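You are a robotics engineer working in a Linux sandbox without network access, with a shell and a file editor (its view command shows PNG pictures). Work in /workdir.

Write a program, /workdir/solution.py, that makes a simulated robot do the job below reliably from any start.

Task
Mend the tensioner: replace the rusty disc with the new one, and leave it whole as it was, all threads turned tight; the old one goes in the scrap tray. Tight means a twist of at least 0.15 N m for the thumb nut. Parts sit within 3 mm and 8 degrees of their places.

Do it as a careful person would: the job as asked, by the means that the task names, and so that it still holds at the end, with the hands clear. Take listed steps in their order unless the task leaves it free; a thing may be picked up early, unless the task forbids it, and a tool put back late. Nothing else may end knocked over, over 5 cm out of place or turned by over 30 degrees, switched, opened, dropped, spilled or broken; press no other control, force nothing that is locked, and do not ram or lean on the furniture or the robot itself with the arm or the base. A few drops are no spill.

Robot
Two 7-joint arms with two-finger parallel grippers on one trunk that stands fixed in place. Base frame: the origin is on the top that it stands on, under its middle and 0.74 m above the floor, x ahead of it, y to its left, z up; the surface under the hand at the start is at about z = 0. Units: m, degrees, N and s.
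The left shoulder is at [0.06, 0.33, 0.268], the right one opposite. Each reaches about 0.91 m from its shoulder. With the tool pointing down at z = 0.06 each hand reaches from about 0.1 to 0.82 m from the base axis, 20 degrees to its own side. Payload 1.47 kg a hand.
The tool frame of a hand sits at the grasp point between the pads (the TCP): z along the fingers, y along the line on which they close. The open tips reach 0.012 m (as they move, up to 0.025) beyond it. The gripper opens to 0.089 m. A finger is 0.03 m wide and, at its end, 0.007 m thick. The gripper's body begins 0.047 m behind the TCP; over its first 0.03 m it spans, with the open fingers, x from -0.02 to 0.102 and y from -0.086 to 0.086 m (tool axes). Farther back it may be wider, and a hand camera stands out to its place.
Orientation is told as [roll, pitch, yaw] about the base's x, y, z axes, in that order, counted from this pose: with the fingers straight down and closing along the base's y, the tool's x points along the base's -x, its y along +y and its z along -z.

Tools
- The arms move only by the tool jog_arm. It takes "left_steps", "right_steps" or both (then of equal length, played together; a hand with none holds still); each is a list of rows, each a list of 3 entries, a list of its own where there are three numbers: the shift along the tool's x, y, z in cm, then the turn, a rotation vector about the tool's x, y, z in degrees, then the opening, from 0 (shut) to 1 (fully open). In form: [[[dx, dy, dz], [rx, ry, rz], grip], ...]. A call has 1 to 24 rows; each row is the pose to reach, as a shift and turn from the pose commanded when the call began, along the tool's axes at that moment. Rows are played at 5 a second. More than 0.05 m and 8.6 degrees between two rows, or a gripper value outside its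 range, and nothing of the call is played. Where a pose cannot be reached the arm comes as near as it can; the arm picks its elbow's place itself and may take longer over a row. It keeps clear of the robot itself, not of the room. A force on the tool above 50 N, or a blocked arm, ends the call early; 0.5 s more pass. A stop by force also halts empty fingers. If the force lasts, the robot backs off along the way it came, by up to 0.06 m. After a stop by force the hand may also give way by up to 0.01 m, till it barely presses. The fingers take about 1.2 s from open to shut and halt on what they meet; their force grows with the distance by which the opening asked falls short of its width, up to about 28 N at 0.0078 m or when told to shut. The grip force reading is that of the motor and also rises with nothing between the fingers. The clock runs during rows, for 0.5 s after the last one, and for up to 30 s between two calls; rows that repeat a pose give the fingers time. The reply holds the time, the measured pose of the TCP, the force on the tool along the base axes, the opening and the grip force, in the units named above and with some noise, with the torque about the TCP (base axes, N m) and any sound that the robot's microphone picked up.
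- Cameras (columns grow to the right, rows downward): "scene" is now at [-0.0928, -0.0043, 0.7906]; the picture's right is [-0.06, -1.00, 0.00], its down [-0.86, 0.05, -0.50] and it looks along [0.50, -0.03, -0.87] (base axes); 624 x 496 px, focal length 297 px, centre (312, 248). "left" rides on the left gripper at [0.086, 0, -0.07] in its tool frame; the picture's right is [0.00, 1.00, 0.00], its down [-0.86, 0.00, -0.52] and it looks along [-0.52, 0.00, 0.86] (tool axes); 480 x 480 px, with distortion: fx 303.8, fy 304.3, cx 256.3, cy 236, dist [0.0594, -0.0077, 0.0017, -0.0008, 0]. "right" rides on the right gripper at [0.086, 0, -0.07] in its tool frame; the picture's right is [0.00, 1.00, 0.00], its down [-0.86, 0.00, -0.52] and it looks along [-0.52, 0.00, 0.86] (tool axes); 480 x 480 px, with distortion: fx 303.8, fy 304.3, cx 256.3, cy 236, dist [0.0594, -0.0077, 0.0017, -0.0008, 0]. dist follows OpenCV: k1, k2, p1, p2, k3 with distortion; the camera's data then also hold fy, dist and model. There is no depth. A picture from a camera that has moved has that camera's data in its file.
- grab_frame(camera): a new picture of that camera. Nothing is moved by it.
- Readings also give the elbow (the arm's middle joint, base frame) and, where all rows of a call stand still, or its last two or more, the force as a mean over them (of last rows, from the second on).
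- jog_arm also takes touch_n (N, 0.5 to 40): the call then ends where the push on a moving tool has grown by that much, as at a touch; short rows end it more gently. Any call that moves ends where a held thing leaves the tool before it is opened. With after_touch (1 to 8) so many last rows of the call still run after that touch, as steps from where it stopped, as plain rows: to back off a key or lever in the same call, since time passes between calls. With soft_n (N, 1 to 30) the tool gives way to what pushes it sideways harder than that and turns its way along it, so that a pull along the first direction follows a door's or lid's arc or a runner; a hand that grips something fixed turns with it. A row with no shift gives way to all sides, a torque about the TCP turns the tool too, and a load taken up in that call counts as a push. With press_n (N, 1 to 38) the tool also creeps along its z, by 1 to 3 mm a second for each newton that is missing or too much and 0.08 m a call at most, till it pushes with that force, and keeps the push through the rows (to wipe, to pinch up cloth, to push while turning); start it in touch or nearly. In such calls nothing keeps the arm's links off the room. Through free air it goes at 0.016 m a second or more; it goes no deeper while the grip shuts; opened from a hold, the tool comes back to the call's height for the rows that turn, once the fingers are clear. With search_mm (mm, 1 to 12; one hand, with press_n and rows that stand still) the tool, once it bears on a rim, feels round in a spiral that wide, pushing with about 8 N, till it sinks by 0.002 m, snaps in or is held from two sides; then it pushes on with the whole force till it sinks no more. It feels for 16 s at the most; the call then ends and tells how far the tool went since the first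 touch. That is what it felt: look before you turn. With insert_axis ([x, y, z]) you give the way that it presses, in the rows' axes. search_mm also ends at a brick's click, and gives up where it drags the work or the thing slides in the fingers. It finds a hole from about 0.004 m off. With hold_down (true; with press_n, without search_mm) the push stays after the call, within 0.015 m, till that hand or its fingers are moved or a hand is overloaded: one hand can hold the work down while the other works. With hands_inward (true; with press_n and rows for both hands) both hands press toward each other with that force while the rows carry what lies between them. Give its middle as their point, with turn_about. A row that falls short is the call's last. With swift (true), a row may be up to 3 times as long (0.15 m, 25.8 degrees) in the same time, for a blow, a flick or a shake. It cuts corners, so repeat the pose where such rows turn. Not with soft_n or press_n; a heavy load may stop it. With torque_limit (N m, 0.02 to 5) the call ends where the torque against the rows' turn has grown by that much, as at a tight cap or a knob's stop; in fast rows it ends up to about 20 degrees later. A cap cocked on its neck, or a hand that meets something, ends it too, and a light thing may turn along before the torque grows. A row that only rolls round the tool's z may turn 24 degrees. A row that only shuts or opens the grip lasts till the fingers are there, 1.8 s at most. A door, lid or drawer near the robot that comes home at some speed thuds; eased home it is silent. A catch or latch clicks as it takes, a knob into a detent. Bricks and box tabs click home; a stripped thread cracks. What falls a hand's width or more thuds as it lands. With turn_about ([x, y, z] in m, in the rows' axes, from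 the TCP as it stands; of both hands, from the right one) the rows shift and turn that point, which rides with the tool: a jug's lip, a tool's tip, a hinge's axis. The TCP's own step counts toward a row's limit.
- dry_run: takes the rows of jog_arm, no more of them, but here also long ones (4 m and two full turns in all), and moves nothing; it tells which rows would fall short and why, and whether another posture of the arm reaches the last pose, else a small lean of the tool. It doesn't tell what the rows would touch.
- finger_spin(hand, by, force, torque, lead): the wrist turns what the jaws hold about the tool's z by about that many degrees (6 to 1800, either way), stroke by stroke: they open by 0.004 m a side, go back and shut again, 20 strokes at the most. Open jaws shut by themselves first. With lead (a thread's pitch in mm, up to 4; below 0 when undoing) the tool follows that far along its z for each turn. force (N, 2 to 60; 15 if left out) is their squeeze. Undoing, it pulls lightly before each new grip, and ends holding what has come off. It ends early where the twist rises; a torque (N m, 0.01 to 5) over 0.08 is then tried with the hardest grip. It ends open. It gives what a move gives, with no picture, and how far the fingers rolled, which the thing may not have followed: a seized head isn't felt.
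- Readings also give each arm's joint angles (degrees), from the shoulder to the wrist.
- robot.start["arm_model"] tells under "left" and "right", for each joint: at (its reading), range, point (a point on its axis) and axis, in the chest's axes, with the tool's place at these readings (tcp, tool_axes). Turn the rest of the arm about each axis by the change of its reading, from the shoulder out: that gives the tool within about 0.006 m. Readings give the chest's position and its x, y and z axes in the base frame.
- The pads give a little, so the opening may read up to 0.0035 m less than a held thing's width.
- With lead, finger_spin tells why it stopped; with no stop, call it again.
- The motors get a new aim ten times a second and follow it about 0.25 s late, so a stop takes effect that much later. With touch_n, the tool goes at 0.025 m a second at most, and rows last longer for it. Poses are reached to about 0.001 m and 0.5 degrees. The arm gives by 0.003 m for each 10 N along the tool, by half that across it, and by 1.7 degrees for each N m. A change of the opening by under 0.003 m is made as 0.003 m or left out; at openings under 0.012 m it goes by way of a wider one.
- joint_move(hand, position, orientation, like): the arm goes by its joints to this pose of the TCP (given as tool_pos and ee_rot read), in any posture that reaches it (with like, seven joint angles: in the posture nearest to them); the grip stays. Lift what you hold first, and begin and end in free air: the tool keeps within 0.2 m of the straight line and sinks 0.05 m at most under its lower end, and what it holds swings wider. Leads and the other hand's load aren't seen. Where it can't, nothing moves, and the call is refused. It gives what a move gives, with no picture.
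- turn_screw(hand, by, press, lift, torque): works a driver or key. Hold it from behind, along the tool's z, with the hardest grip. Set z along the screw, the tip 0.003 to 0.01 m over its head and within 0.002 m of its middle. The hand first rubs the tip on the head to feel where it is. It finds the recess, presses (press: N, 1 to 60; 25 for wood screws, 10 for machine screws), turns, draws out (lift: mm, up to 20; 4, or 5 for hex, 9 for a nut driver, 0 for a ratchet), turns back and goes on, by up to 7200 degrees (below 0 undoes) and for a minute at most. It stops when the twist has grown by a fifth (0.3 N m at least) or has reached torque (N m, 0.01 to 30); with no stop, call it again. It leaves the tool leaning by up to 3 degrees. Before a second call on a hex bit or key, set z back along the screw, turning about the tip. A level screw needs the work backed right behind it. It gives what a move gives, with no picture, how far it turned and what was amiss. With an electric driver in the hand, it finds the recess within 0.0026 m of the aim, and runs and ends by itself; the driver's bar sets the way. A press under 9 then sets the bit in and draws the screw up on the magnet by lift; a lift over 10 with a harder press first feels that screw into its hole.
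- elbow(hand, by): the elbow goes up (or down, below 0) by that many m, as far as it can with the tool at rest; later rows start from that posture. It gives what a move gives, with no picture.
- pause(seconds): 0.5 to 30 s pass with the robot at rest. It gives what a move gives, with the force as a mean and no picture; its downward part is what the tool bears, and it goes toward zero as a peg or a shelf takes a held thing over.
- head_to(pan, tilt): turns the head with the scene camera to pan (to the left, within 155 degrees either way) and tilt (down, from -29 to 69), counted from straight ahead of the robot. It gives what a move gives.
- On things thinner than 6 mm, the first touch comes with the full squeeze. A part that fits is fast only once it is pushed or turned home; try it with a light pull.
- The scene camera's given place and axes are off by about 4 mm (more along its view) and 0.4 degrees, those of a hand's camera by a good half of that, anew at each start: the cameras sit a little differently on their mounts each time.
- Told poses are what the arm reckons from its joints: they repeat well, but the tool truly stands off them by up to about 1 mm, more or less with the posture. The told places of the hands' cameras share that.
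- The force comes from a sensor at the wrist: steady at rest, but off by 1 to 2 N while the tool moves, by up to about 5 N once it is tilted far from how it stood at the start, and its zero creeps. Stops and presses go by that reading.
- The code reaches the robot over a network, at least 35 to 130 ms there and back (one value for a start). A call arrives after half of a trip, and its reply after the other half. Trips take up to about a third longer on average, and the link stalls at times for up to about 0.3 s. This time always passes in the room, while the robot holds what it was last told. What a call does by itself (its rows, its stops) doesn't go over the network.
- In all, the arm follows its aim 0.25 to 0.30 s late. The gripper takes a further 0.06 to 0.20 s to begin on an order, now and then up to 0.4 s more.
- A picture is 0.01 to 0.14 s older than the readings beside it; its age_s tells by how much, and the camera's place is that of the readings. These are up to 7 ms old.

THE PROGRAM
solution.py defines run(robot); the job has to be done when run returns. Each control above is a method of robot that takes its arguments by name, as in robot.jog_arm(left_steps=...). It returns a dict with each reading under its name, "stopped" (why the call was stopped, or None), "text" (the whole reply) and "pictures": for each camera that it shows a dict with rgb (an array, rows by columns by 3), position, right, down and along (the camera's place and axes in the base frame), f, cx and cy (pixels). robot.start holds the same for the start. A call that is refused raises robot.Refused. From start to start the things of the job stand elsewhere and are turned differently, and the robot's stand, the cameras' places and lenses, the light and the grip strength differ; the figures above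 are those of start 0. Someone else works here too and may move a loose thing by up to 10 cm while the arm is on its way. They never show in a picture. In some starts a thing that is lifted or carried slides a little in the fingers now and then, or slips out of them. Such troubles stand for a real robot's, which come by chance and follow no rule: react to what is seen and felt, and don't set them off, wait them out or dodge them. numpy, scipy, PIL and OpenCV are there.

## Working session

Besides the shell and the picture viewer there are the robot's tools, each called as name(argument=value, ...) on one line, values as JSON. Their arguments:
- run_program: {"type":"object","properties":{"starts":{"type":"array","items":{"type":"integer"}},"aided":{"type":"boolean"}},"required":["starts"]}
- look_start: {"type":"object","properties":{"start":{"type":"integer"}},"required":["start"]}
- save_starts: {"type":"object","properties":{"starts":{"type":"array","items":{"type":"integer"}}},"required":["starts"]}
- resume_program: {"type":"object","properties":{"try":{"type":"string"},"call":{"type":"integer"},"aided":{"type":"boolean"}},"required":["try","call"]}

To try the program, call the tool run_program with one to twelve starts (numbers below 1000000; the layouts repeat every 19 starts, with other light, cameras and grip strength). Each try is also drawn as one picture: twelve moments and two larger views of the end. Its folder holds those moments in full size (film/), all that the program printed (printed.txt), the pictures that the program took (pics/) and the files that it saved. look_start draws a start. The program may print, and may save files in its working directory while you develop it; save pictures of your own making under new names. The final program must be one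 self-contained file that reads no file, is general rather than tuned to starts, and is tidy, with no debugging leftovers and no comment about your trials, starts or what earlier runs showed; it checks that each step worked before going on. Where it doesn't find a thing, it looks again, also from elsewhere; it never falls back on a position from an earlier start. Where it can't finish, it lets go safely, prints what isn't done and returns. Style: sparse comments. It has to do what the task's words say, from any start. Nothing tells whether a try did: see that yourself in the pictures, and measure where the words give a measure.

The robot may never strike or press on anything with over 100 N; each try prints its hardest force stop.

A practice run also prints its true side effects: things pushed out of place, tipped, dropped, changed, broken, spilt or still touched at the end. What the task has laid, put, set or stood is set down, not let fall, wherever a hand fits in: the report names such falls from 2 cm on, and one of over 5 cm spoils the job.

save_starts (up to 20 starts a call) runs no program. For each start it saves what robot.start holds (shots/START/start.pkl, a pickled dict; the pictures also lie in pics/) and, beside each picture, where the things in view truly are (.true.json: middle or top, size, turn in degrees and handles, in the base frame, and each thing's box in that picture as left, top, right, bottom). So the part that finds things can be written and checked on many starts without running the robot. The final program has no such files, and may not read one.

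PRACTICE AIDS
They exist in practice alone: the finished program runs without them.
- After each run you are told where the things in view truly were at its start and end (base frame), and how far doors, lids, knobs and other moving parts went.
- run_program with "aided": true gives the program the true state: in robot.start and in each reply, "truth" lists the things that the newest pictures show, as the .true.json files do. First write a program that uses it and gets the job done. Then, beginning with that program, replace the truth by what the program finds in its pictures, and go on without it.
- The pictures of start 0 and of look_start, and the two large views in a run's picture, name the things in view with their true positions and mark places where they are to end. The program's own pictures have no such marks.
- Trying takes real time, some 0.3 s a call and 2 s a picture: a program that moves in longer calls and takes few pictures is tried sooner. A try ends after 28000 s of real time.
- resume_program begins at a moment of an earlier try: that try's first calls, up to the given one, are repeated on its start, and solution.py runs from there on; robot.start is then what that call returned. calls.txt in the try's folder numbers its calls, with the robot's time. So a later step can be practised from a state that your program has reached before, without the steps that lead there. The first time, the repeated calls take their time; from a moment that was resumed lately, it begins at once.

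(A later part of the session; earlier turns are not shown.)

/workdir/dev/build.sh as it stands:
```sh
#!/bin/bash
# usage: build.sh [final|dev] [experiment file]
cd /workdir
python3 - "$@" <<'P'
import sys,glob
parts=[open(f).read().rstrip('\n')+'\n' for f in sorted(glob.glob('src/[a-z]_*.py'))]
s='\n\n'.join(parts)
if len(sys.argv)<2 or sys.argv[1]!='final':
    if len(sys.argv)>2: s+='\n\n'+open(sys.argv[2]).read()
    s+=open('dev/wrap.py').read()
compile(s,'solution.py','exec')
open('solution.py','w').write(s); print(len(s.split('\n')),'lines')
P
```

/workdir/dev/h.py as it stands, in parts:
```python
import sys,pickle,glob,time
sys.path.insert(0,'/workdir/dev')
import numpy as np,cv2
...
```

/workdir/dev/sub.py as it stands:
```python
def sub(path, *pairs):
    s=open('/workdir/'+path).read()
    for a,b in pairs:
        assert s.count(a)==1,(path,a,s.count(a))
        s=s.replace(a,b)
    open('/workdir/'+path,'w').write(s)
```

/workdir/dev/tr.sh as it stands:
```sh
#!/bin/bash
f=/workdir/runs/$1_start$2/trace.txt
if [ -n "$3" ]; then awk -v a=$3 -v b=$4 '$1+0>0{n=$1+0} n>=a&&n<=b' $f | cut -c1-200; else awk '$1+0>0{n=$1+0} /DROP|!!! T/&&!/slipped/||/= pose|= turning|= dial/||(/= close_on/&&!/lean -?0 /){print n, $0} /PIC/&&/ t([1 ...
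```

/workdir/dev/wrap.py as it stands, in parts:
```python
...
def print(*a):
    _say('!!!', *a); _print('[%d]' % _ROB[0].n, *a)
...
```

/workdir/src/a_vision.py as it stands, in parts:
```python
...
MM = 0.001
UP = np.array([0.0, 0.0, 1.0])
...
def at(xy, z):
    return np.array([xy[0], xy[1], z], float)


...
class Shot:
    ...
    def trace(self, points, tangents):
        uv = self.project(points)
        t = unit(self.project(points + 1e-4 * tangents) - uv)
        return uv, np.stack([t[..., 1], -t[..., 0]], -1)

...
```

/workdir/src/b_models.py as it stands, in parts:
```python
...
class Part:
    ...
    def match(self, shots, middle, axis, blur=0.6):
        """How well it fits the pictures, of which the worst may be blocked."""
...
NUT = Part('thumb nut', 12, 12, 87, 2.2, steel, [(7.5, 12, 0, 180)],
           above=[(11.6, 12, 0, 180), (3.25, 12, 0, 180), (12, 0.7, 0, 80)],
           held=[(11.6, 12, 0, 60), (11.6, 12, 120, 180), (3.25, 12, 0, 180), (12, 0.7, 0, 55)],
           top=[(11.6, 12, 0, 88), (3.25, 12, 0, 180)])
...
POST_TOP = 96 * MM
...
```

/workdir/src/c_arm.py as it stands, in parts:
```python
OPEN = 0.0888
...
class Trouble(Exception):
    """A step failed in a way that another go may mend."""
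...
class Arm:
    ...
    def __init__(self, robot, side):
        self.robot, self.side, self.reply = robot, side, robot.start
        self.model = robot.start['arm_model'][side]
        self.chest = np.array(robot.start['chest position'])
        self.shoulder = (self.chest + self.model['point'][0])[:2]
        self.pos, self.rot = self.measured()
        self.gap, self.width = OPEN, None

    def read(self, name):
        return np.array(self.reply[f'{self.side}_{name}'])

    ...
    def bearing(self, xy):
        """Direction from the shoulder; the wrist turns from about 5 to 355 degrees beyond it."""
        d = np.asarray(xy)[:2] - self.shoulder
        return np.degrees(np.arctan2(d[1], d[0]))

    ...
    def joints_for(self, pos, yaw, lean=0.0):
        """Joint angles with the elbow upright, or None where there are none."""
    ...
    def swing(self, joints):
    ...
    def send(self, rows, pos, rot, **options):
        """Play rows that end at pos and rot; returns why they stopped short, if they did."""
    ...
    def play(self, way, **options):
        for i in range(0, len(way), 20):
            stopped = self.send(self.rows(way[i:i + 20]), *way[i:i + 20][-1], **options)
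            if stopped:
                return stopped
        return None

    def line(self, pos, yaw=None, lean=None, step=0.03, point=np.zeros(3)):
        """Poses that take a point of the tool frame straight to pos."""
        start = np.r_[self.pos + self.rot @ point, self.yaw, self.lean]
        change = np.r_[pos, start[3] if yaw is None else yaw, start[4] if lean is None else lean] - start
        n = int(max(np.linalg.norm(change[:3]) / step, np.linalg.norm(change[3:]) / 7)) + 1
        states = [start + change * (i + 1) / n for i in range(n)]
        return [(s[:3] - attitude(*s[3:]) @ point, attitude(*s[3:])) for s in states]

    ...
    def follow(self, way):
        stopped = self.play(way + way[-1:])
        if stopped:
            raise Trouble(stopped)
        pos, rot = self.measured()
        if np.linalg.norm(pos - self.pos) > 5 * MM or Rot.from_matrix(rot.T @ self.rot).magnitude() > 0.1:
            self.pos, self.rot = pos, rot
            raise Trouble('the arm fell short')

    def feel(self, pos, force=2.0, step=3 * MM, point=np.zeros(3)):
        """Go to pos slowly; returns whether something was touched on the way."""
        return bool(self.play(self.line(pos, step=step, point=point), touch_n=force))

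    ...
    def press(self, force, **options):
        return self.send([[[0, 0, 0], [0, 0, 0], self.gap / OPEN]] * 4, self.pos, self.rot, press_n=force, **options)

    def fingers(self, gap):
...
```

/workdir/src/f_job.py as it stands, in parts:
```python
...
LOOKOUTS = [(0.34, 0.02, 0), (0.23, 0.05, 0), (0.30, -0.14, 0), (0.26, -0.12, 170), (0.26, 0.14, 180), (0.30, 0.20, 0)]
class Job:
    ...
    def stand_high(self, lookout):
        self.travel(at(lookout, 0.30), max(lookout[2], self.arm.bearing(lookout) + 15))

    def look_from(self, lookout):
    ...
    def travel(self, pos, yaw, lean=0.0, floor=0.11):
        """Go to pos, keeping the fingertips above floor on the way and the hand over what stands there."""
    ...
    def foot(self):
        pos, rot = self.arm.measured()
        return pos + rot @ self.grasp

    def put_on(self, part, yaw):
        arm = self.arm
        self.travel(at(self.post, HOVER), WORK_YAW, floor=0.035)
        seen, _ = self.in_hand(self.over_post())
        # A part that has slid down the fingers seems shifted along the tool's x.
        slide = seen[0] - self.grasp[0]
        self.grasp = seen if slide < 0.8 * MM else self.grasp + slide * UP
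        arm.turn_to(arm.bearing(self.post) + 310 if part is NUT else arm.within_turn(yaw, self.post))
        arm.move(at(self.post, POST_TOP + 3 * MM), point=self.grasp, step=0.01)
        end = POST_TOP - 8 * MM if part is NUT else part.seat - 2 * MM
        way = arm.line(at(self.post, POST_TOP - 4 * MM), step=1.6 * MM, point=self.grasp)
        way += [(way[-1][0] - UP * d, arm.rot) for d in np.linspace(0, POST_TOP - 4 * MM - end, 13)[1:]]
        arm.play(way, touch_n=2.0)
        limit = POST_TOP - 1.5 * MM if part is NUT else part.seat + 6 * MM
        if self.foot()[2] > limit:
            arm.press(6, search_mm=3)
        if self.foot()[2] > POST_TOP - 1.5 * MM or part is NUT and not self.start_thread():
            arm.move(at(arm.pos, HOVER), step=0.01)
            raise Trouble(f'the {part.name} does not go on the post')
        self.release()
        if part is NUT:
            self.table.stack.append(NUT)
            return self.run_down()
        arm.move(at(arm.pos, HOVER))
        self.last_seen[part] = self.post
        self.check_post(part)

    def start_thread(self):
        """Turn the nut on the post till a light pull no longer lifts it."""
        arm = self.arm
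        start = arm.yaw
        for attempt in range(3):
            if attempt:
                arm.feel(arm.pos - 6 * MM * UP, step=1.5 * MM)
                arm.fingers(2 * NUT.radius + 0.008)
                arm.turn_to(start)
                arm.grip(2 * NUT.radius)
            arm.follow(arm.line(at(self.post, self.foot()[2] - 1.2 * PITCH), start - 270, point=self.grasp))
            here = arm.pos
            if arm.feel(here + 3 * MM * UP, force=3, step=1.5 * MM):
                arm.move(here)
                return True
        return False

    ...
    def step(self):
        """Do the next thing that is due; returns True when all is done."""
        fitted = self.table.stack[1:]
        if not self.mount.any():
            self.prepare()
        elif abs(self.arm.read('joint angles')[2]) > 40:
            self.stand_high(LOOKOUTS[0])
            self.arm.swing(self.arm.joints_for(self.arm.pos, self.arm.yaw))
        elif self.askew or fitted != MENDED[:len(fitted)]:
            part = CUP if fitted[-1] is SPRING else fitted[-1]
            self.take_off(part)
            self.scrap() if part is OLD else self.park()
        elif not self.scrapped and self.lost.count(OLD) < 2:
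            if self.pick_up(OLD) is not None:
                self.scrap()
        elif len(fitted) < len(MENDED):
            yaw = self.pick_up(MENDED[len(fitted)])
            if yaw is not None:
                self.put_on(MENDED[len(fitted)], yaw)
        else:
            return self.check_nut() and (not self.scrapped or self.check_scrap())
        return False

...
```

```bash
cd /workdir && bash dev/tr.sh 019 7 188 234 | grep -v "^ *=" | cut -c1-175; bash dev/tr.sh 019 12 156 204 | grep -v "follow\|dry" | cut -c1-160
```

```text
188 322.5 start_thread<put_on [313.2 127.7 118.4] [-0.2, 0.1, 1.3] F [0.5, -1.6, 4.5] T -0.01 g 0.0225 q3 -3 q7 -139  e[-0.2 -0.2  0.3]
189 323.6 feel<start_thread<put_on [313.1 127.7 118.4] [-0.2, 0.0, 1.2] F [3.6, -2.2, -2.0] T -0.01 g 0.0225 q3 -3 q7 -139 stopped in row 3: touch; =line
190 324.6 start_thread<put_on [312.9 127.9 118.5] [-0.3, -0.1, 1.2] F [3.5, -3.9, -1.8] T -0.01 g 0.0225 q3 -3 q7 -139  e[-0.5 -0.   0.4]
191 326.2 fingers<release<put_on [313.  127.7 118.3] [-0.2, -0.1, 1.2] F [0.0, 0.1, -0.1] T 0.0 g 0.0349 q3 -3 q7 -139  e[-0.4 -0.2  0.2]
192 329.2 roll<turn_to<run_down [312.1 129.4 117.7] [-0.4, -0.1, -88.3] F [0.0, -0.3, -0.1] T 0.01 g 0.0349 q3 40 q7 113  e[-1.3  1.5 -0.4]
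193 330.1 run_down<put_on [311.8 129.2 118.9] [-0.3, -0.1, -88.6] F [0.1, 0.1, 0.0] T 0.0 g 0.0349 q3 40 q7 113  e[-1.5  1.2 -0.7]
194 331.5 fingers<grip<run_down [312.8 129.3 120.3] [-0.2, -0.2, -88.6] F [2.9, 0.3, -0.4] T -0.01 g 0.0225 q3 40 q7 113  e[-0.5  1.3  0.7]
195 339.9 roll<run_down<put_on [310.4 127.5 119.7] [-0.2, 0.7, 1.2] F [-4.2, -4.9, 1.6] T 0.01 g 0.0225 q3 -4 q7 -139  e[-2.9 -0.5  0.8]
196 341.9 fingers<run_down<put_on [309.6 126.7 119.4] [-0.2, 0.7, 1.1] F [0.2, 0.0, -0.1] T 0.0 g 0.0319 q3 -4 q7 -139  e[-3.7 -1.3  0.5]
197 345.0 roll<turn_to<run_down [311.8 129.2 118.4] [-0.4, 0.0, -88.4] F [0.3, 0.0, -0.2] T 0.0 g 0.0319 q3 39 q7 114  e[-1.5  1.2 -0.5]
198 346.0 run_down<put_on [311.9 129.1 118.4] [-0.3, 0.0, -88.5] F [0.1, 0.0, 0.0] T 0.0 g 0.0319 q3 39 q7 114  e[-1.4  1.1 -0.5]
199 347.4 fingers<grip<run_down [311.  129.2 118. ] [-0.5, 0.0, -88.6] F [-2.4, -0.5, 0.3] T -0.01 g 0.0225 q3 39 q7 114  e[-2.3  1.2 -0.9]
200 353.9 roll<run_down<put_on [309.6 128.5 117.9] [-0.2, 0.5, 1.2] F [-6.2, -0.8, 1.5] T 0.02 g 0.0225 q3 -5 q7 -138  e[-3.7  0.5 -0.2]
201 356.0 fingers<run_down<put_on [308.6 127.9 117.3] [-0.1, 0.4, 0.7] F [0.1, 0.1, -0.2] T 0.0 g 0.0315 q3 -5 q7 -138  e[-4.7 -0.1 -0.8]
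202 359.0 roll<turn_to<run_down [311.7 129.3 118.1] [-0.3, 0.0, -88.4] F [-0.1, 0.2, 0.0] T 0.0 g 0.0315 q3 38 q7 114  e[-1.6  1.3 -0. ]
203 360.0 run_down<put_on [311.6 129.3 117.9] [-0.5, 0.0, -88.5] F [0.1, 0.2, 0.1] T 0.0 g 0.0319 q3 38 q7 114  e[-1.7  1.3 -0.2]
204 361.3 fingers<grip<run_down [311.1 129.4 117.8] [-0.6, 0.0, -88.6] F [-2.4, -0.2, 0.3] T -0.02 g 0.0225 q3 38 q7 114  e[-2.2  1.4 -0.3]
205 367.3 roll<run_down<put_on [309.  128.7 117.2] [-0.2, 0.5, 1.0] F [-6.2, -2.3, 1.9] T 0.02 g 0.0225 q3 -6 q7 -138  e[-4.3  0.7 -0.2]
206 369.1 fingers<run_down<put_on [308.6 128.3 116.9] [-0.2, 0.5, 0.6] F [0.0, 0.1, -0.3] T 0.01 g 0.0319 q3 -6 q7 -138  e[-4.7  0.3 -0.5]
207 372.1 roll<turn_to<run_down [311.9 129.5 116.9] [-0.5, -0.1, -88.4] F [0.0, 0.1, -0.1] T 0.0 g 0.0319 q3 37 q7 114  e[-1.4  1.5 -0.5]
208 373.0 run_down<put_on [312.  129.5 116.9] [-0.4, -0.1, -88.6] F [0.0, 0.0, -0.1] T 0.0 g 0.0319 q3 37 q7 114  e[-1.3  1.5 -0.5]
209 374.4 fingers<grip<run_down [310.1 129.2 116.4] [-0.7, 0.0, -88.8] F [-4.2, -0.8, 0.8] T -0.03 g 0.0225 q3 37 q7 114  e[-3.2  1.2 -1. ]
210 381.6 roll<run_down<put_on [309.6 128.6 115.9] [0.0, 0.6, 1.2] F [-6.5, -2.3, 1.4] T 0.02 g 0.0225 q3 -6 q7 -138  e[-3.7  0.6 -0.7]
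211 383.6 fingers<run_down<put_on [309.1 128.2 115.7] [0.1, 0.7, 0.9] F [0.0, -0.1, -0.1] T 0.0 g 0.0319 q3 -6 q7 -138  e[-4.2  0.2 -0.9]
212 386.5 roll<turn_to<run_down [311.3 129.  116. ] [-0.4, 0.2, -88.2] F [-0.1, 0.3, -0.1] T 0.0 g 0.0319 q3 37 q7 115  e[-2.   1.  -0.6]
213 387.5 run_down<put_on [311.4 129.2 116.1] [-0.4, 0.2, -88.4] F [0.1, 0.2, -0.1] T 0.0 g 0.0319 q3 37 q7 115  e[-1.9  1.2 -0.5]
214 388.6 fingers<grip<run_down [310.  129.  115.7] [-0.6, 0.3, -88.6] F [-3.6, -0.4, 1.3] T -0.01 g 0.0225 q3 37 q7 115  e[-3.3  1.  -0.9]
215 395.0 roll<run_down<put_on [309.9 128.8 115.3] [-0.1, 0.8, 1.2] F [-6.2, -1.2, 1.9] T 0.02 g 0.0225 q3 -6 q7 -138  e[-3.4  0.8 -0.6]
216 396.8 fingers<run_down<put_on [309.5 128.4 114.9] [0.0, 0.7, 0.8] F [0.1, -0.1, -0.5] T 0.0 g 0.0319 q3 -6 q7 -138  e[-3.8  0.4 -1. ]
217 399.8 roll<turn_to<run_down [311.8 129.6 115.1] [-0.6, 0.0, -88.5] F [0.1, 0.0, -0.1] T 0.0 g 0.0319 q3 37 q7 115  e[-1.5  1.6 -0.8]
218 400.7 run_down<put_on [311.9 129.4 116.3] [-0.5, -0.1, -88.6] F [0.0, -0.1, 0.0] T 0.0 g 0.0319 q3 36 q7 115  e[-1.4  1.4 -0.3]
219 401.9 fingers<grip<run_down [310.3 129.3 115.9] [-0.8, -0.1, -88.7] F [-3.6, -0.2, 1.2] T -0.02 g 0.0225 q3 36 q7 115  e[-3.   1.3 -0.7]
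220 409.1 roll<run_down<put_on [310.1 128.8 115.4] [0.1, 0.7, 1.3] F [-6.3, -1.2, 2.4] T 0.02 g 0.0225 q3 -6 q7 -138  e[-3.2  0.8 -0.5]
221 411.1 fingers<run_down<put_on [309.5 128.5 115. ] [0.1, 0.7, 1.2] F [0.1, 0.1, 0.2] T 0.0 g 0.0315 q3 -6 q7 -138  e[-3.8  0.5 -0.9]
222 414.1 roll<turn_to<run_down [311.6 129.4 115.4] [-0.4, -0.1, -88.3] F [0.1, 0.3, 0.1] T 0.0 g 0.0319 q3 37 q7 115  e[-1.7  1.4 -0.5]
223 415.0 run_down<put_on [311.5 129.3 116.7] [-0.4, -0.1, -88.6] F [0.1, 0.1, -0.1] T 0.0 g 0.0319 q3 36 q7 115  e[-1.8  1.3  0.1]
224 416.2 fingers<grip<run_down [310.2 129.3 116.1] [-0.6, 0.0, -88.7] F [-3.2, -0.3, 0.6] T 0.0 g 0.0225 q3 36 q7 115  e[-3.1  1.3 -0.5]
225 423.2 roll<run_down<put_on [309.8 128.8 115.4] [0.1, 0.9, 3.0] F [-1.0, -0.5, 0.1] T -0.12 g 0.0225 q3 -6 q7 -136 stopped in row 23: the torque grew by the amount asked; =
226 424.0 roll<twist<run_down [309.8 128.8 115.4] [0.1, 0.9, -0.2] F [-0.1, -0.7, 0.1] T 0.18 g 0.0225 q3 -6 q7 -139  e[0. 0. 0.]
227 424.7 roll<twist<run_down [309.8 128.8 115.4] [0.1, 0.9, -4.3] F [-0.2, 0.1, -0.2] T 0.19 g 0.0225 q3 -7 q7 -143  e[0. 0. 0.]
228 425.5 roll<twist<run_down [309.8 128.9 115.3] [-0.2, 0.7, -8.2] F [-0.5, -0.4, -0.1] T 0.26 g 0.0229 q3 -8 q7 -147  e[ 0.   0.1 -0.1]
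229 426.6 fingers<run_down<put_on [309.8 128.9 115.3] [-0.2, 0.7, -8.7] F [0.0, 0.0, -0.1] T 0.01 g 0.0319 q3 -8 q7 -147  e[ 0.   0.1 -0.1]
230 427.6 fingers<run_down<put_on [309.8 128.9 115.2] [-0.2, 0.7, -8.7] F [0.1, 0.1, -0.1] T 0.0 g 0.0399 q3 -8 q7 -147  e[ 0.   0.1 -0.2]
231 428.6 run_down<put_on [309.7 128.9 135.2] [-0.2, 0.7, -8.7] F [0.0, 0.0, -0.1] T 0.0 g 0.0399 q3 -7 q7 -147  e[-0.1  0.1  0.2]
232 429.6 roll<turn_to<run_down [309.6 128.6 135.3] [0.1, 0.9, 20.5] F [-0.1, 0.0, -0.2] T 0.01 g 0.0399 q3 -3 q7 -120  e[-0.2 -0.2  0.3]
233 430.5 travel<over_post<on_post [313.4 128.2 135.1] [0.0, 0.0, 20.4] F [0.1, 0.0, -0.1] T 0.0 g 0.0399 q3 -3 q7 -120  e[0.1 0.2 0.1]
234 PIC over_post<on_post tensioner block [310 129  48] y-61 t0; new disc [310 129  52] y-119 t0; spring cup [310 129  59] y-59 t0; number ring [310 129  82] y-60 t0; thumb nu
156 273.0 fingers<approach<pick_up [302.1 101.8 135.1] [0.0, 0.0, 20.0] F [-0.1, -0.2, -0.2] T -0.01 g 0.0488 q3 2 q7 -117  e[0.3 0.5 0.1]
157 275.4 travel<approach<pick_up [312.3  -6.2  58.2] [0.0, 0.0, 20.0] F [-0.2, -0.1, 0.1] T 0.0 g 0.0488 q3 9 q7 -105  e[ 0.5 -0.2  0.2]
158 PIC approach<pick_up number ring [264  25   5] y-92 t0
      = locate (number ring) ([295.7  10.7   0. ], -0.4391)
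159 276.9 fingers<seek<pick_up [312.2  -5.8  58.1] [0.0, 0.0, 20.0] F [-0.2, -0.2, -0.1] T 0.0 g 0.0888 q3 9 q7 -105  e[0.4 0.2 0.1]
161 279.4 travel<examine<seek [292.7   0.9  69.1] [-0.1, -0.2, -18.3] F [0.0, -0.1, -0.1] T 0.0 g 0.0888 q3 13 q7 -142  e[-0.1  0.7  0.1]
162 PIC examine<seek 
164 283.4 travel<examine<seek [306.1 -24.8  60.2] [0.1, -0.1, 72.1] F [-0.1, -0.1, 0.0] T -0.01 g 0.0888 q3 8 q7 -50  e[0.6 0.2 0.2]
165 PIC examine<seek 
167 287.4 travel<examine<seek [331.2 -12.1  60.1] [0.2, -0.1, 162.0] F [-0.1, 0.2, -0.1] T -0.01 g 0.0888 q3 -5 q7 32  e[0.4 0.1 0.1]
168 PIC examine<seek 
170 291.4 travel<examine<seek [318.   13.7  59.8] [0.0, 0.2, -108.1] F [0.0, -0.1, -0.1] T -0.01 g 0.0888 q3 -11 q7 121  e[ 0.   0.7 -0.2]
171 PIC examine<seek 
      = pose (number ring) (-0.1874, [290.4  16.4  23.2], [ 858.3 -362.  -363.6])
172 301.2 travel<stand_high<look_from [329.7  17.5 181.2] [0.2, 0.2, 125.9] F [0.0, 0.1, -0.1] T -0.01 g 0.0888 q3 -19 q7 -2  e[0.7 1.  0.5]
173 305.8 travel<stand_high<look_from [340.2  20.6 299.9] [-0.1, -0.1, 0.1] F [0.0, 0.2, -0.1] T 0.0 g 0.0888 q3 -28 q7 -126  e[ 0.2  0.6 -0.1]
174 PIC look_from<survey 
175 307.9 travel<stand_high<look_from [229.8  50.5 300. ] [-0.1, -0.1, 0.1] F [-0.1, 0.0, -0.2] T 0.0 g 0.0888 q3 -17 q7 -111  e[-0.2  0.5  0. ]
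176 PIC look_from<survey 
177 310.6 travel<stand_high<look_from [ 300.  -139.4  299.6] [-0.1, 0.0, 0.1] F [-0.1, 0.1, -0.4] T 0.0 g 0.0888 q3 -20 q7 -119  e[ 0.   0.6 -0.4]
178 PIC look_from<survey 
179 315.3 travel<stand_high<look_from [ 269.4 -124.4  299.7] [-0.1, 0.0, 129.2] F [0.0, 0.0, -0.2] T 0.0 g 0.0888 q3 -20 q7 13  e[-0.2  0.4 -0.3]
180 317.5 travel<stand_high<look_from [ 260.1 -119.4  300.1] [-0.1, 0.1, 170.0] F [0.0, 0.1, -0.2] T 0.01 g 0.0888 q3 -19 q7 55  e[0.1 0.6 0.1]
181 PIC look_from<survey 
182 320.6 travel<stand_high<look_from [260.3 140.9 299.8] [0.1, 0.0, -179.9] F [0.1, 0.1, -0.1] T -0.01 g 0.0888 q3 -21 q7 59  e[ 0.3  0.9 -0.2]
183 PIC look_from<survey 
184 325.3 travel<stand_high<look_from [289.1 184.8 299.7] [0.1, 0.2, 48.4] F [0.0, 0.1, -0.2] T 0.01 g 0.0888 q3 -41 q7 -52  e[-0.1  1.  -0.3]
185 327.7 travel<stand_high<look_from [299.8 200.3 299.5] [0.0, 0.0, 0.2] F [0.0, 0.1, -0.1] T 0.0 g 0.0888 q3 -41 q7 -94  e[-0.2  0.3 -0.5]
186 PIC look_from<survey 
      = locate (spring cup) ([303.5 102.   55. ], 0.7379)
      = locate (spring cup) ([ 444.5 -162.5   55. ], -0.5787)
      = locate (spring cup) ([294.4  55.1  55. ], -0.4942)
      = locate (spring cup) ([298.5 103.1  55. ], 0.5318)
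      = locate (spring cup) ([683.3 210.7  55. ], -0.4305)
      = locate (spring cup) ([278.7  33.9  55. ], -0.4876)
      = locate (spring cup) ([ 454.2 -142.3   55. ], -0.5932)
      = locate (spring cup) ([300.   83.5  55. ], -0.4108)
      = locate (spring cup) ([448.7 -62.8  55. ], -0.4792)
      = locate (spring cup) ([300.8 100.3  55. ], 0.4468)
      = locate (spring cup) ([293.3  46.3  55. ], -0.4717)
      = locate (spring cup) ([287.2 136.7  55. ], -0.5545)
      = locate (spring cup) ([301.  101.5  55. ], 0.7454)
      = locate (spring cup) ([293.7 163.1  55. ], -0.534)
      = locate (spring cup) ([362.5  96.   55. ], -0.5054)
      = locate (spring cup) ([299.  102.2  55. ], 0.6982)
      = locate (spring cup) ([657.1 164.1  55. ], -0.4121)
      = locate (spring cup) ([319.7 143.3  55. ], -0.4645)
      = suspects (number ring) ([266.  26.], [274.  50.], [278.   4.], [304.  84.], [308. -74.], [250.   6.])
188 336.6 travel<examine<<genexpr> [247.3  33.3  76.2] [0.0, -0.2, -20.9] F [0.1, 0.1, 0.0] T 0.0 g 0.0888 q3 -81 q7 -90  e[-0.   0.2  0.2]
189 PIC examine<<genexpr> 
191 340.6 travel<examine<<genexpr> [259.2   8.1  60.3] [-0.1, 0.2, 69.1] F [-0.1, 0.3, -0.1] T 0.0 g 0.0888 q3 -88 q7 -2  e[0.3 0.8 0.3]
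192 PIC examine<<genexpr> 
194 344.6 travel<examine<<genexpr> [284.4  19.5  88.2] [0.0, 0.0, 159.3] F [0.0, 0.1, -0.1] T 0.0 g 0.0888 q3 -85 q7 79  e[-0.3  0.6  0.2]
195 PIC examine<<genexpr> 
197 348.6 travel<examine<<genexpr> [273.4  45.   60.3] [0.3, -0.1, -110.7] F [0.1, 0.3, -0.2] T 0.0 g 0.0888 q3 -88 q7 163  e[0.3 0.3 0.3]
198 PIC examine<<genexpr> 
      = pose (number ring) (0.5158, [263.4  25.3   4.2], [0. 0. 1.])
199 355.6 fingers<approach<pick_up [273.4  44.9  60.3] [0.3, -0.1, -110.7] F [-0.1, 0.3, -0.2] T -0.01 g 0.0488 q3 -88 q7 163  e[0.3 0.2 0.3]
200 360.2 travel<approach<pick_up [266.8  33.  134.8] [0.1, 0.1, 125.5] F [-0.1, 0.1, -0.1] T -0.01 g 0.0488 q3 -73 q7 48  e[-0.3  0.3 -0.2]
201 363.6 travel<approach<pick_up [263.2  26.2  58. ] [0.0, 0.1, 50.0] F [-0.2, 0.3, -0.1] T 0.0 g 0.0488 q3 -85 q7 -20  e[-0.2  0.9  0. ]
202 PIC approach<pick_up 
      = locate (number ring) ([264.2  25.7  -0.3], 0.7028)
      = dial_turn () 358
203 364.8 pick_up [264.2  26.2  57.9] [-0.1, 0.1, 50.0] F [-0.3, 0.3, -0.2] T 0.0 g 0.0488 q3 -85 q7 -21  e[-0.   0.5 -0.1]
      = close_on number ring [264.2  25.7  25.2] yaw 50 lean 0 w 35
204 367.1 feel<close_on<take [263.9  26.   24.8] [0.0, 0.2, 50.0] F [-0.3, 0.3, -0.2] T 0.0 g 0.0488 q3 -91 q7 -20  e[-0.3  0.3 -0.4]
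```

```bash
cd /workdir && cat > dev/errs.py <<'E'
import re,sys,glob,numpy as np
for r in sys.argv[1:]:
  for d in sorted(glob.glob(f'/workdir/runs/{r}_start*'),key=lambda s:int(s.split('start')[1])):
    try: L=open(d+'/trace.txt').read().split('\n')
    except: continue
    out=[]
    for key in ('roll<unscrew','roll<turn_to<unscrew','roll<run_down','roll<turn_to<run_down'):
        E,F,Q=[],[],[]
        for l in L:
            if ' '+key in l and ' e[' in l:
                E.append([float(x) for x in l.split(' e[')[1].rstrip(']').split()]); F.append(eval(l.split(' F ')[1].split(' T ')[0])); Q.append(int(l.split('q3 ')[1].split()[0]))
                p=l.split('[')[1].split(']')[0]
        if E: out.append('e%.1f F%.1f q%d'%(np.linalg.norm(np.array(E)[:,:2],axis=1).max(),np.linalg.norm(np.array(F)[:,:2],axis=1).max(),np.median(Q)))
    print(d.split('/')[-1],p.split()[:2],' | '.join(out))
E
python3 dev/errs.py 014 018 019; grep -n "unscrew" runs/019_start7/trace.txt | sed -n '3,12p' | cut -c1-170
```

```text
014_start40 ['395.6', '58.9'] e1.7 F4.0 q14 | e0.7 F0.4 q19
014_start41 ['329.8', '52.7'] e2.9 F6.5 q30 | e0.6 F0.5 q13
014_start42 ['343.7', '100.3'] e1.3 F3.7 q31 | e0.6 F0.4 q4
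014_start43 ['314.1', '58.8'] e1.7 F4.2 q35 | e0.6 F1.0 q9
014_start44 ['302.5', '64.5'] e0.6 F0.9 q44 | e0.7 F0.4 q9
014_start45 ['312.6', '127.2'] e0.6 F3.2 q48 | e0.7 F0.7 q1
014_start47 ['335.', '34.6'] e0.6 F0.8 q26 | e0.7 F0.5 q18
014_start52 ['373.2', '84.8'] e0.8 F2.8 q23 | e0.7 F0.5 q11
018_start3 ['328.6', '52.'] e0.6 F2.8 q30 | e0.5 F0.4 q12
018_start4 ['343.5', '100.3'] e1.1 F3.8 q31 | e0.6 F0.6 q4 | e1.5 F4.0 q-19 | e0.5 F0.8 q4
018_start5 ['313.6', '57.3'] e0.5 F3.4 q34 | e0.9 F0.8 q9 | e1.2 F4.2 q15 | e0.7 F1.1 q44
018_start6 ['302.8', '64.1'] e1.5 F3.9 q39 | e0.4 F0.4 q7 | e1.5 F4.0 q-13 | e0.9 F2.0 q13
019_start7 ['309.6', '128.6'] e0.9 F4.6 q37 | e0.7 F0.4 q-6 | e4.4 F6.9 q-6 | e2.2 F0.3 q37
019_start8 ['315.1', '76.8'] e0.6 F2.6 q26 | e0.5 F0.4 q-1 | e0.6 F0.8 q7 | e1.0 F0.6 q40
019_start9 ['334.7', '35.5'] e1.1 F2.6 q23 | e0.7 F0.4 q15 | e3.0 F7.6 q20 | e0.8 F0.7 q28
019_start10 ['299.1', '53.'] e2.2 F5.8 q36 | e0.9 F0.5 q7 | e2.0 F4.0 q14 | e0.7 F0.9 q46
019_start11 ['263.8', '70.1'] e1.2 F4.4 q41 | e0.6 F0.6 q0 | e1.5 F5.1 q3 | e0.4 F0.5 q47
019_start12 ['301.7', '100.9'] e0.4 F1.3 q37 | e0.5 F0.4 q-3 | e0.9 F3.6 q-2 | e0.6 F0.4 q38
62: 36  59.2 fingers<unscrew<take_off [312.8 127.1 114.8] [-0.2, 0.0, -88.5] F [0.1, 0.0, 0.1] T 0.0 g 0.0319 q3 37 q7 115  e[-0.3 -0.8 -0.1]
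63: 37  62.2 roll<turn_to<unscrew [313.2 127.5 114.8] [0.1, 0.0, 1.0] F [0.0, -0.2, 0.0] T 0.0 g 0.0319 q3 -6 q7 -138  e[ 0.1 -0.4 -0.1]
64: 38  63.5 fingers<grip<unscrew [313.2 127.4 114.8] [0.1, 0.0, 1.6] F [0.2, 0.1, 0.1] T -0.01 g 0.0225 q3 -6 q7 -137  e[ 0.1 -0.5 -0.1]
65: 39  66.5 roll<unscrew<take_off [312.8 127.2 115.5] [0.2, -0.1, -88.6] F [-0.4, -0.4, 0.0] T 0.02 g 0.0225 q3 37 q7 115  e[-0.3 -0.7 -0.1]
66: 40  67.7 fingers<unscrew<take_off [312.8 127.2 115.4] [0.2, -0.1, -88.6] F [0.1, -0.3, 0.0] T -0.01 g 0.0319 q3 37 q7 115  e[-0.3 -0.7 -0.2]
67: 41  70.6 roll<turn_to<unscrew [312.4 128.1 115.5] [-0.1, -0.1, 1.3] F [-0.1, 0.0, -0.1] T 0.0 g 0.0319 q3 -6 q7 -137  e[-0.7  0.2 -0.1]
68: 42  71.8 fingers<grip<unscrew [312.5 127.7 115.6] [-0.1, -0.1, 1.3] F [0.2, -1.9, 0.1] T -0.02 g 0.0225 q3 -6 q7 -137  e[-0.6 -0.2 -0. ]
69: 43  74.8 roll<unscrew<take_off [312.7 127.7 116.3] [-0.1, -0.2, -88.5] F [-1.5, 0.2, 1.4] T 0.02 g 0.0225 q3 37 q7 115  e[-0.4 -0.2 -0.1]
70: 44  76.1 fingers<unscrew<take_off [312.7 127.7 116.3] [0.0, -0.2, -88.5] F [0.1, -0.1, 0.0] T 0.0 g 0.0319 q3 36 q7 115  e[-0.4 -0.2 -0.1]
71: 45  79.1 roll<turn_to<unscrew [313.3 128.1 116.1] [0.1, -0.1, 1.1] F [-0.1, -0.4, 0.0] T 0.0 g 0.0319 q3 -6 q7 -137  e[ 0.2  0.2 -0.3]
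```

View /workdir/runs/019_start7/film.png

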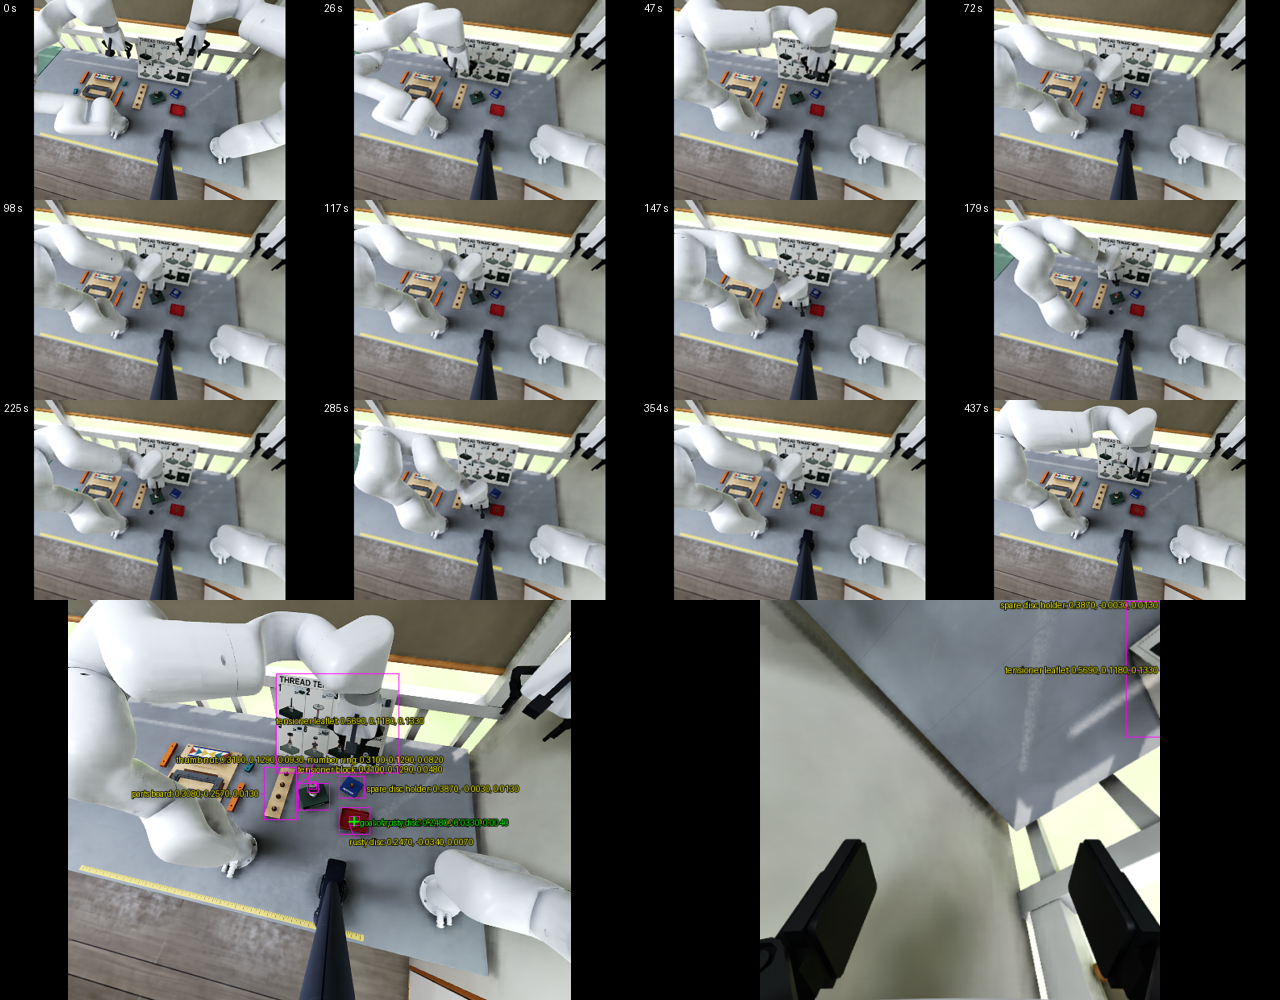

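```bash
cd /workdir && bash dev/tr.sh 019 7 180 188 | cut -c1-190; echo; bash dev/tr.sh 019 9 175 200 | grep -v "^ *=" | cut -c1-165 | head -22
```

```text
180 287.4 lift<pick_up [231.3  83.7  47.4] [0.0, 0.0, 19.9] F [0.0, 0.0, -0.7] T -0.01 g 0.0225 q3 9 q7 -107  e[-0.4 -0.1  0.3]
181 290.8 travel<put_on [313.5 127.9 135.2] [0.0, 0.0, 19.9] F [0.0, 0.0, -0.7] T 0.0 g 0.0225 q3 -1 q7 -121  e[ 0.2 -0.2  0.2]
182 PIC over_post<put_on thumb nut [313 128 114] y-48 t0
      = find_post () ([313.4 128. ], 0.9852)
      = locate (thumb nut) ([313.3 128.  108.4], 0.6758)
      = in_hand () ([ 0.1  0.1 26.8], 0.6758)
183 293.7 roll<turn_to<put_on [313.2 127.9 135.1] [0.1, 0.1, -88.4] F [0.0, 0.0, -0.4] T 0.01 g 0.0225 q3 40 q7 112  e[-0.1 -0.2  0.1]
184 294.6 put_on [312.5 127.5 125.7] [0.0, 0.1, -88.6] F [0.0, 0.0, -0.5] T 0.01 g 0.0225 q3 41 q7 112  e[-0.7 -0.4 -0.1]
185 296.2 put_on [313.3 127.6 121.4] [0.0, 0.1, -88.6] F [-1.6, -0.8, -0.7] T 0.0 g 0.0225 q3 42 q7 112 stopped in row 5: touch; =line
186 313.3 press<put_on [312.5 127.4 119.3] [0.7, -0.1, -89.0] F [3.7, -1.2, 3.7] T -0.02 g 0.0225 q3 42 q7 112 went: [-0.0003, 0.0, -0.0004]
187 317.9 start_thread<put_on [312.7 128.1 118.8] [0.2, -0.1, 132.7] F [0.1, 1.1, 5.9] T 0.02 g 0.0225 q3 17 q7 -15  e[-0.5  0.2  0.1]
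188 322.5 start_thread<put_on [313.2 127.7 118.4] [-0.2, 0.1, 1.3] F [0.5, -1.6, 4.5] T -0.01 g 0.0225 q3 -3 q7 -139  e[-0.2 -0.2  0.3]

175 295.5 put_on [335.5  34.7 125.5] [0.0, 0.0, -97.3] F [0.2, 0.3, -0.1] T 0.01 g 0.0223 q3 37 q7 126  e[-0.  -0.2 -0.1]
176 297.0 put_on [335.4  34.5 122.1] [0.0, -0.1, -97.3] F [-0.2, -0.5, 0.4] T 0.0 g 0.0223 q3 37 q7 127 stopped in row 5: touch; =line
177 312.6 press<put_on [335.   33.2 119.1] [0.2, 0.2, -96.9] F [0.4, -0.4, 0.4] T -0.02 g 0.0223 q3 37 q7 128 went: [-0.0001, -0.0001, -0.0003] | stopped in row 4: s
178 317.2 start_thread<put_on [334.7  34.8 118.7] [0.2, 0.0, 124.4] F [-2.0, 1.3, 1.4] T 0.02 g 0.0223 q3 30 q7 -10  e[-1.   0.3  0.2]
179 321.8 start_thread<put_on [335.9  33.9 118.4] [0.1, 0.2, -7.0] F [0.2, -2.2, -0.2] T 0.03 g 0.0223 q3 25 q7 -141  e[-0.1 -0.8  0.5]
180 322.9 feel<start_thread<put_on [335.9  33.9 118.4] [0.1, 0.1, -7.1] F [0.1, -0.1, 0.4] T -0.01 g 0.0223 q3 25 q7 -141 stopped in row 3: touch; =line
181 323.9 start_thread<put_on [335.9  33.9 118.4] [0.1, 0.1, -7.0] F [0.2, -2.3, -0.2] T -0.02 g 0.0223 q3 25 q7 -141  e[-0.1 -0.8  0.5]
182 325.1 fingers<release<put_on [335.9  34.9 118.6] [0.1, 0.1, -7.0] F [0.7, 0.5, 0.3] T 0.01 g 0.0339 q3 25 q7 -141  e[-0.1  0.2  0.7]
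183 328.2 roll<turn_to<run_down [336.1  34.8 118.2] [-0.1, -0.1, -96.7] F [0.3, 0.4, 0.2] T 0.0 g 0.0339 q3 33 q7 128  e[0.1 0.1 0.3]
184 329.2 run_down<put_on [335.5  34.8 119.9] [-0.2, -0.1, -97.0] F [0.0, 0.6, 0.2] T 0.01 g 0.0339 q3 33 q7 127  e[-0.3 -0.2  0.5]
185 330.6 fingers<grip<run_down [335.3  34.8 119.8] [-0.2, -0.1, -97.0] F [-0.9, 0.6, 0.6] T -0.01 g 0.0223 q3 33 q7 127  e[-0.5 -0.2  0.4]
186 337.1 roll<run_down<put_on [334.4  34.1 118.9] [-0.2, 0.1, -7.4] F [-2.5, -2.2, 0.7] T 0.02 g 0.0223 q3 22 q7 -142  e[-1.4 -0.9  0.2]
187 338.1 fingers<run_down<put_on [335.6  35.2 118.9] [-0.2, 0.1, -7.0] F [0.1, 0.2, 0.5] T 0.0 g 0.0319 q3 22 q7 -141  e[-0.2  0.2  0.2]
188 341.2 roll<turn_to<run_down [336.   35.8 118.3] [0.0, 0.0, -96.6] F [0.4, 0.4, 0.1] T 0.0 g 0.0319 q3 31 q7 128  e[ 0.2  0.8 -0.4]
189 342.2 run_down<put_on [336.   35.5 118.8] [0.0, 0.0, -96.8] F [0.2, 0.2, 0.4] T 0.0 g 0.0319 q3 31 q7 128  e[0.2 0.5 0.1]
190 343.4 fingers<grip<run_down [335.4  35.5 118.5] [-0.1, 0.0, -96.8] F [-1.8, 0.4, 0.5] T 0.0 g 0.0223 q3 31 q7 128  e[-0.4  0.5 -0.2]
191 349.9 roll<run_down<put_on [332.8  34.5 117.7] [0.0, 0.4, -7.5] F [-5.5, 0.2, 2.8] T 0.03 g 0.0223 q3 21 q7 -141  e[-3.  -0.5 -0.2]
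192 351.3 fingers<run_down<put_on [332.7  34.5 117.6] [0.0, 0.4, -7.7] F [0.6, 0.3, 0.3] T 0.0 g 0.0319 q3 21 q7 -142  e[-3.1 -0.5 -0.3]
193 354.5 roll<turn_to<run_down [335.9  34.9 118.2] [0.0, -0.1, -96.8] F [0.6, -0.1, 0.1] T 0.0 g 0.0319 q3 29 q7 128  e[ 0.1 -0.1  0.3]
194 355.5 run_down<put_on [335.7  34.6 118.2] [0.0, -0.1, -96.9] F [0.4, 0.1, 0.3] T 0.01 g 0.0319 q3 29 q7 128  e[-0.1 -0.4  0.3]
195 356.9 fingers<grip<run_down [334.2  34.9 117.6] [-0.2, 0.0, -97.0] F [-3.3, 0.8, 1.1] T 0.0 g 0.0223 q3 29 q7 128  e[-1.6 -0.1 -0.3]
196 362.9 roll<run_down<put_on [333.7  34.3 117.1] [0.0, 0.2, -7.0] F [-4.6, -1.1, 1.5] T 0.02 g 0.0223 q3 20 q7 -141  e[-2.1 -0.7 -0.1]
```

```bash
cd /workdir && cat > dev/presses.py <<'E'
import re,sys,glob,numpy as np
for r in sys.argv[1:]:
  for d in sorted(glob.glob(f'/workdir/runs/{r}_start*'),key=lambda s:int(s.split('start')[1])):
    try: L=open(d+'/trace.txt').read().split('\n')
    except: continue
    part=None;out=[];g=0
    for i,l in enumerate(L):
        if '= locate' in l: part=l.split('(')[1].split(')')[0].split()[-1]
        if '= in_hand' in l:
            try: g=float(l.split('([')[1].split(']')[0].split()[2])
            except: pass
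        if re.match(r' *\d+ +[\d.]+ (nfollow<)?put_on \[',l) and ('touch' in l):
            z=float(l.split('[')[1].split(']')[0].split()[2]); F=eval(l.split(' F ')[1].split(' T ')[0]); n=L[i+1]
            s='%s z%.1f'%(part,z-g)
            if 'press<' in n:
                s+=' F%s ->%.1f %.0fs'%(F,float(n.split('[')[1].split(']')[0].split()[2])-g,float(n.split()[1])-float(l.split()[1]))
            if part=='nut' or 'press<' in n: out.append(s)
    print(d.split('/')[-1],' | '.join(out))
E
python3 dev/presses.py 016 017 018 019
```

```text
016_start0 
016_start1 
016_start2 
017_start3 
017_start4 
017_start5 
017_start6 
018_start3 
018_start4 
018_start5 
018_start6 
019_start7 nut z94.6 F[-1.6, -0.8, -0.7] ->92.5 17s
019_start8 nut z94.8 F[0.1, 0.2, -0.1] ->92.6 5s
019_start9 ring z94.7 F[-0.1, -0.1, 0.0] ->78.0 8s | nut z95.5 F[-0.2, -0.5, 0.4] ->92.5 16s
019_start10 nut z95.5 F[-0.4, 0.3, 0.4] ->92.5 8s
019_start11 cup z94.6 F[-0.2, 0.1, -0.1] ->54.9 9s | ring z94.8 F[-0.1, 0.2, 0.1] ->77.9 7s | nut z93.1
019_start12 disc z94.5 F[-0.7, -0.2, -0.4] ->51.4 9s | ring z94.2 F[-0.2, -0.3, -0.4] ->77.6 7s | nut z92.9
```

```bash
cd /workdir && cat > /tmp/e3.py <<'E'
import sys; sys.path.insert(0,'/workdir/dev')
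from sub import sub
sub('src/f_job.py',
("""        self.travel(at(lookout, 0.30), max(lookout[2], self.arm.bearing(lookout) + 15))
""","""        \"\"\"Go up to a lookout, and set the elbow upright again if it has drifted.\"\"\"
        arm = self.arm
        self.travel(at(lookout, 0.30), max(lookout[2], arm.bearing(lookout) + 15))
        if abs(arm.read('joint angles')[2]) > 25:
            arm.swing(arm.joints_for(arm.pos, arm.yaw))
"""),
("""            self.stand_high(LOOKOUTS[0])
            self.arm.swing(self.arm.joints_for(self.arm.pos, self.arm.yaw))
""","""            self.stand_high(LOOKOUTS[0])
"""),
("""        end = POST_TOP - 8 * MM if part is NUT else part.seat - 2 * MM
        way = arm.line(at(self.post, POST_TOP - 4 * MM), step=1.6 * MM, point=self.grasp)
        way += [(way[-1][0] - UP * d, arm.rot) for d in np.linspace(0, POST_TOP - 4 * MM - end, 13)[1:]]
        arm.play(way, touch_n=2.0)
        limit = POST_TOP - 1.5 * MM if part is NUT else part.seat + 6 * MM
        if self.foot()[2] > limit:
            arm.press(6, search_mm=3)
        if self.foot()[2] > POST_TOP - 1.5 * MM or part is NUT and not self.start_thread():
""","""        if not self.slide_on(part) or part is NUT and not self.start_thread():
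"""),
("""    def start_thread(self):
""","""    def slide_on(self, part):
        \"\"\"Lower the held part over the post's tip and on till it bears; returns whether the post is in it.\"\"\"
        arm, entered = self.arm, POST_TOP - 4 * MM
        end, enough = (entered - 4 * MM, entered + 2 * MM) if part is NUT else (part.seat - 2 * MM, part.seat + 6 * MM)
        for force in (2.0, 3.0):
            way = arm.line(at(self.post, min(entered, self.foot()[2])), step=1.6 * MM, point=self.grasp)
            way += [(way[-1][0] - UP * d, arm.rot) for d in np.linspace(0, min(entered, self.foot()[2]) - end, 13)[1:]]
            arm.play(way, touch_n=force)
            if self.foot()[2] < enough:
                return True
        arm.press(6, search_mm=3)
        return self.foot()[2] < POST_TOP - 1.5 * MM

    def start_thread(self):
"""),
)
sub('src/c_arm.py',
("self.gap, self.width = OPEN, None\n","self.gap, self.width, self.adrift = OPEN, None, False\n"),
("""            raise Trouble('the arm fell short')
""","""            raise Trouble('the arm fell short')
        if self.adrift and not self.width:
            self.pos, self.adrift = pos, False
            self.follow(way[-1:])
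"""),
("""        return self.send([[[0, 0, 0], [0, 0, 0], self.gap / OPEN]] * 4, self.pos, self.rot, press_n=force, **options)
""","""        \"\"\"Push along the tool; if no stop ends it, the commanded pose is unknown till the hand is free again.\"\"\"
        rows = self.rows([(self.pos, self.rot)] * 4)
        self.adrift = not self.send(rows, self.pos, self.rot, press_n=force, **options)
"""),
)
E
python3 /tmp/e3.py; grep -h "press<" runs/019*/trace.txt | cut -c60-260 | head -4; sed -i 's/^_P_DROP.*/_P_DROP, _P_TILT, _ONLY, _MAX = 0.45, 0.6, None, 2/' dev/x_slip.py && bash dev/build.sh dev dev/x_slip.py
```

```text
8] F [-0.4, 0.5, 0.4] T 0.0 g 0.0241 q3 55 q7 116 went: [-0.0016, -0.0011, -0.0031] | stopped in row 4: sank; =meas
] F [0.5, 0.7, 0.9] T -0.01 g 0.0244 q3 11 q7 -110 went: [-0.0014, -0.0004, 0.0] | stopped in row 4: sank; =meas
9] F [0.3, -0.1, 1.1] T 0.01 g 0.0344 q3 12 q7 -113 went: [-0.0011, 0.0008, 0.0001] | stopped in row 4: sank; =meas
] F [0.3, 0.4, 0.5] T 0.0 g 0.0308 q3 3 q7 -115 went: [-0.0011, -0.0004, 0.0] | stopped in row 4: sank; =meas
1539 lines
```

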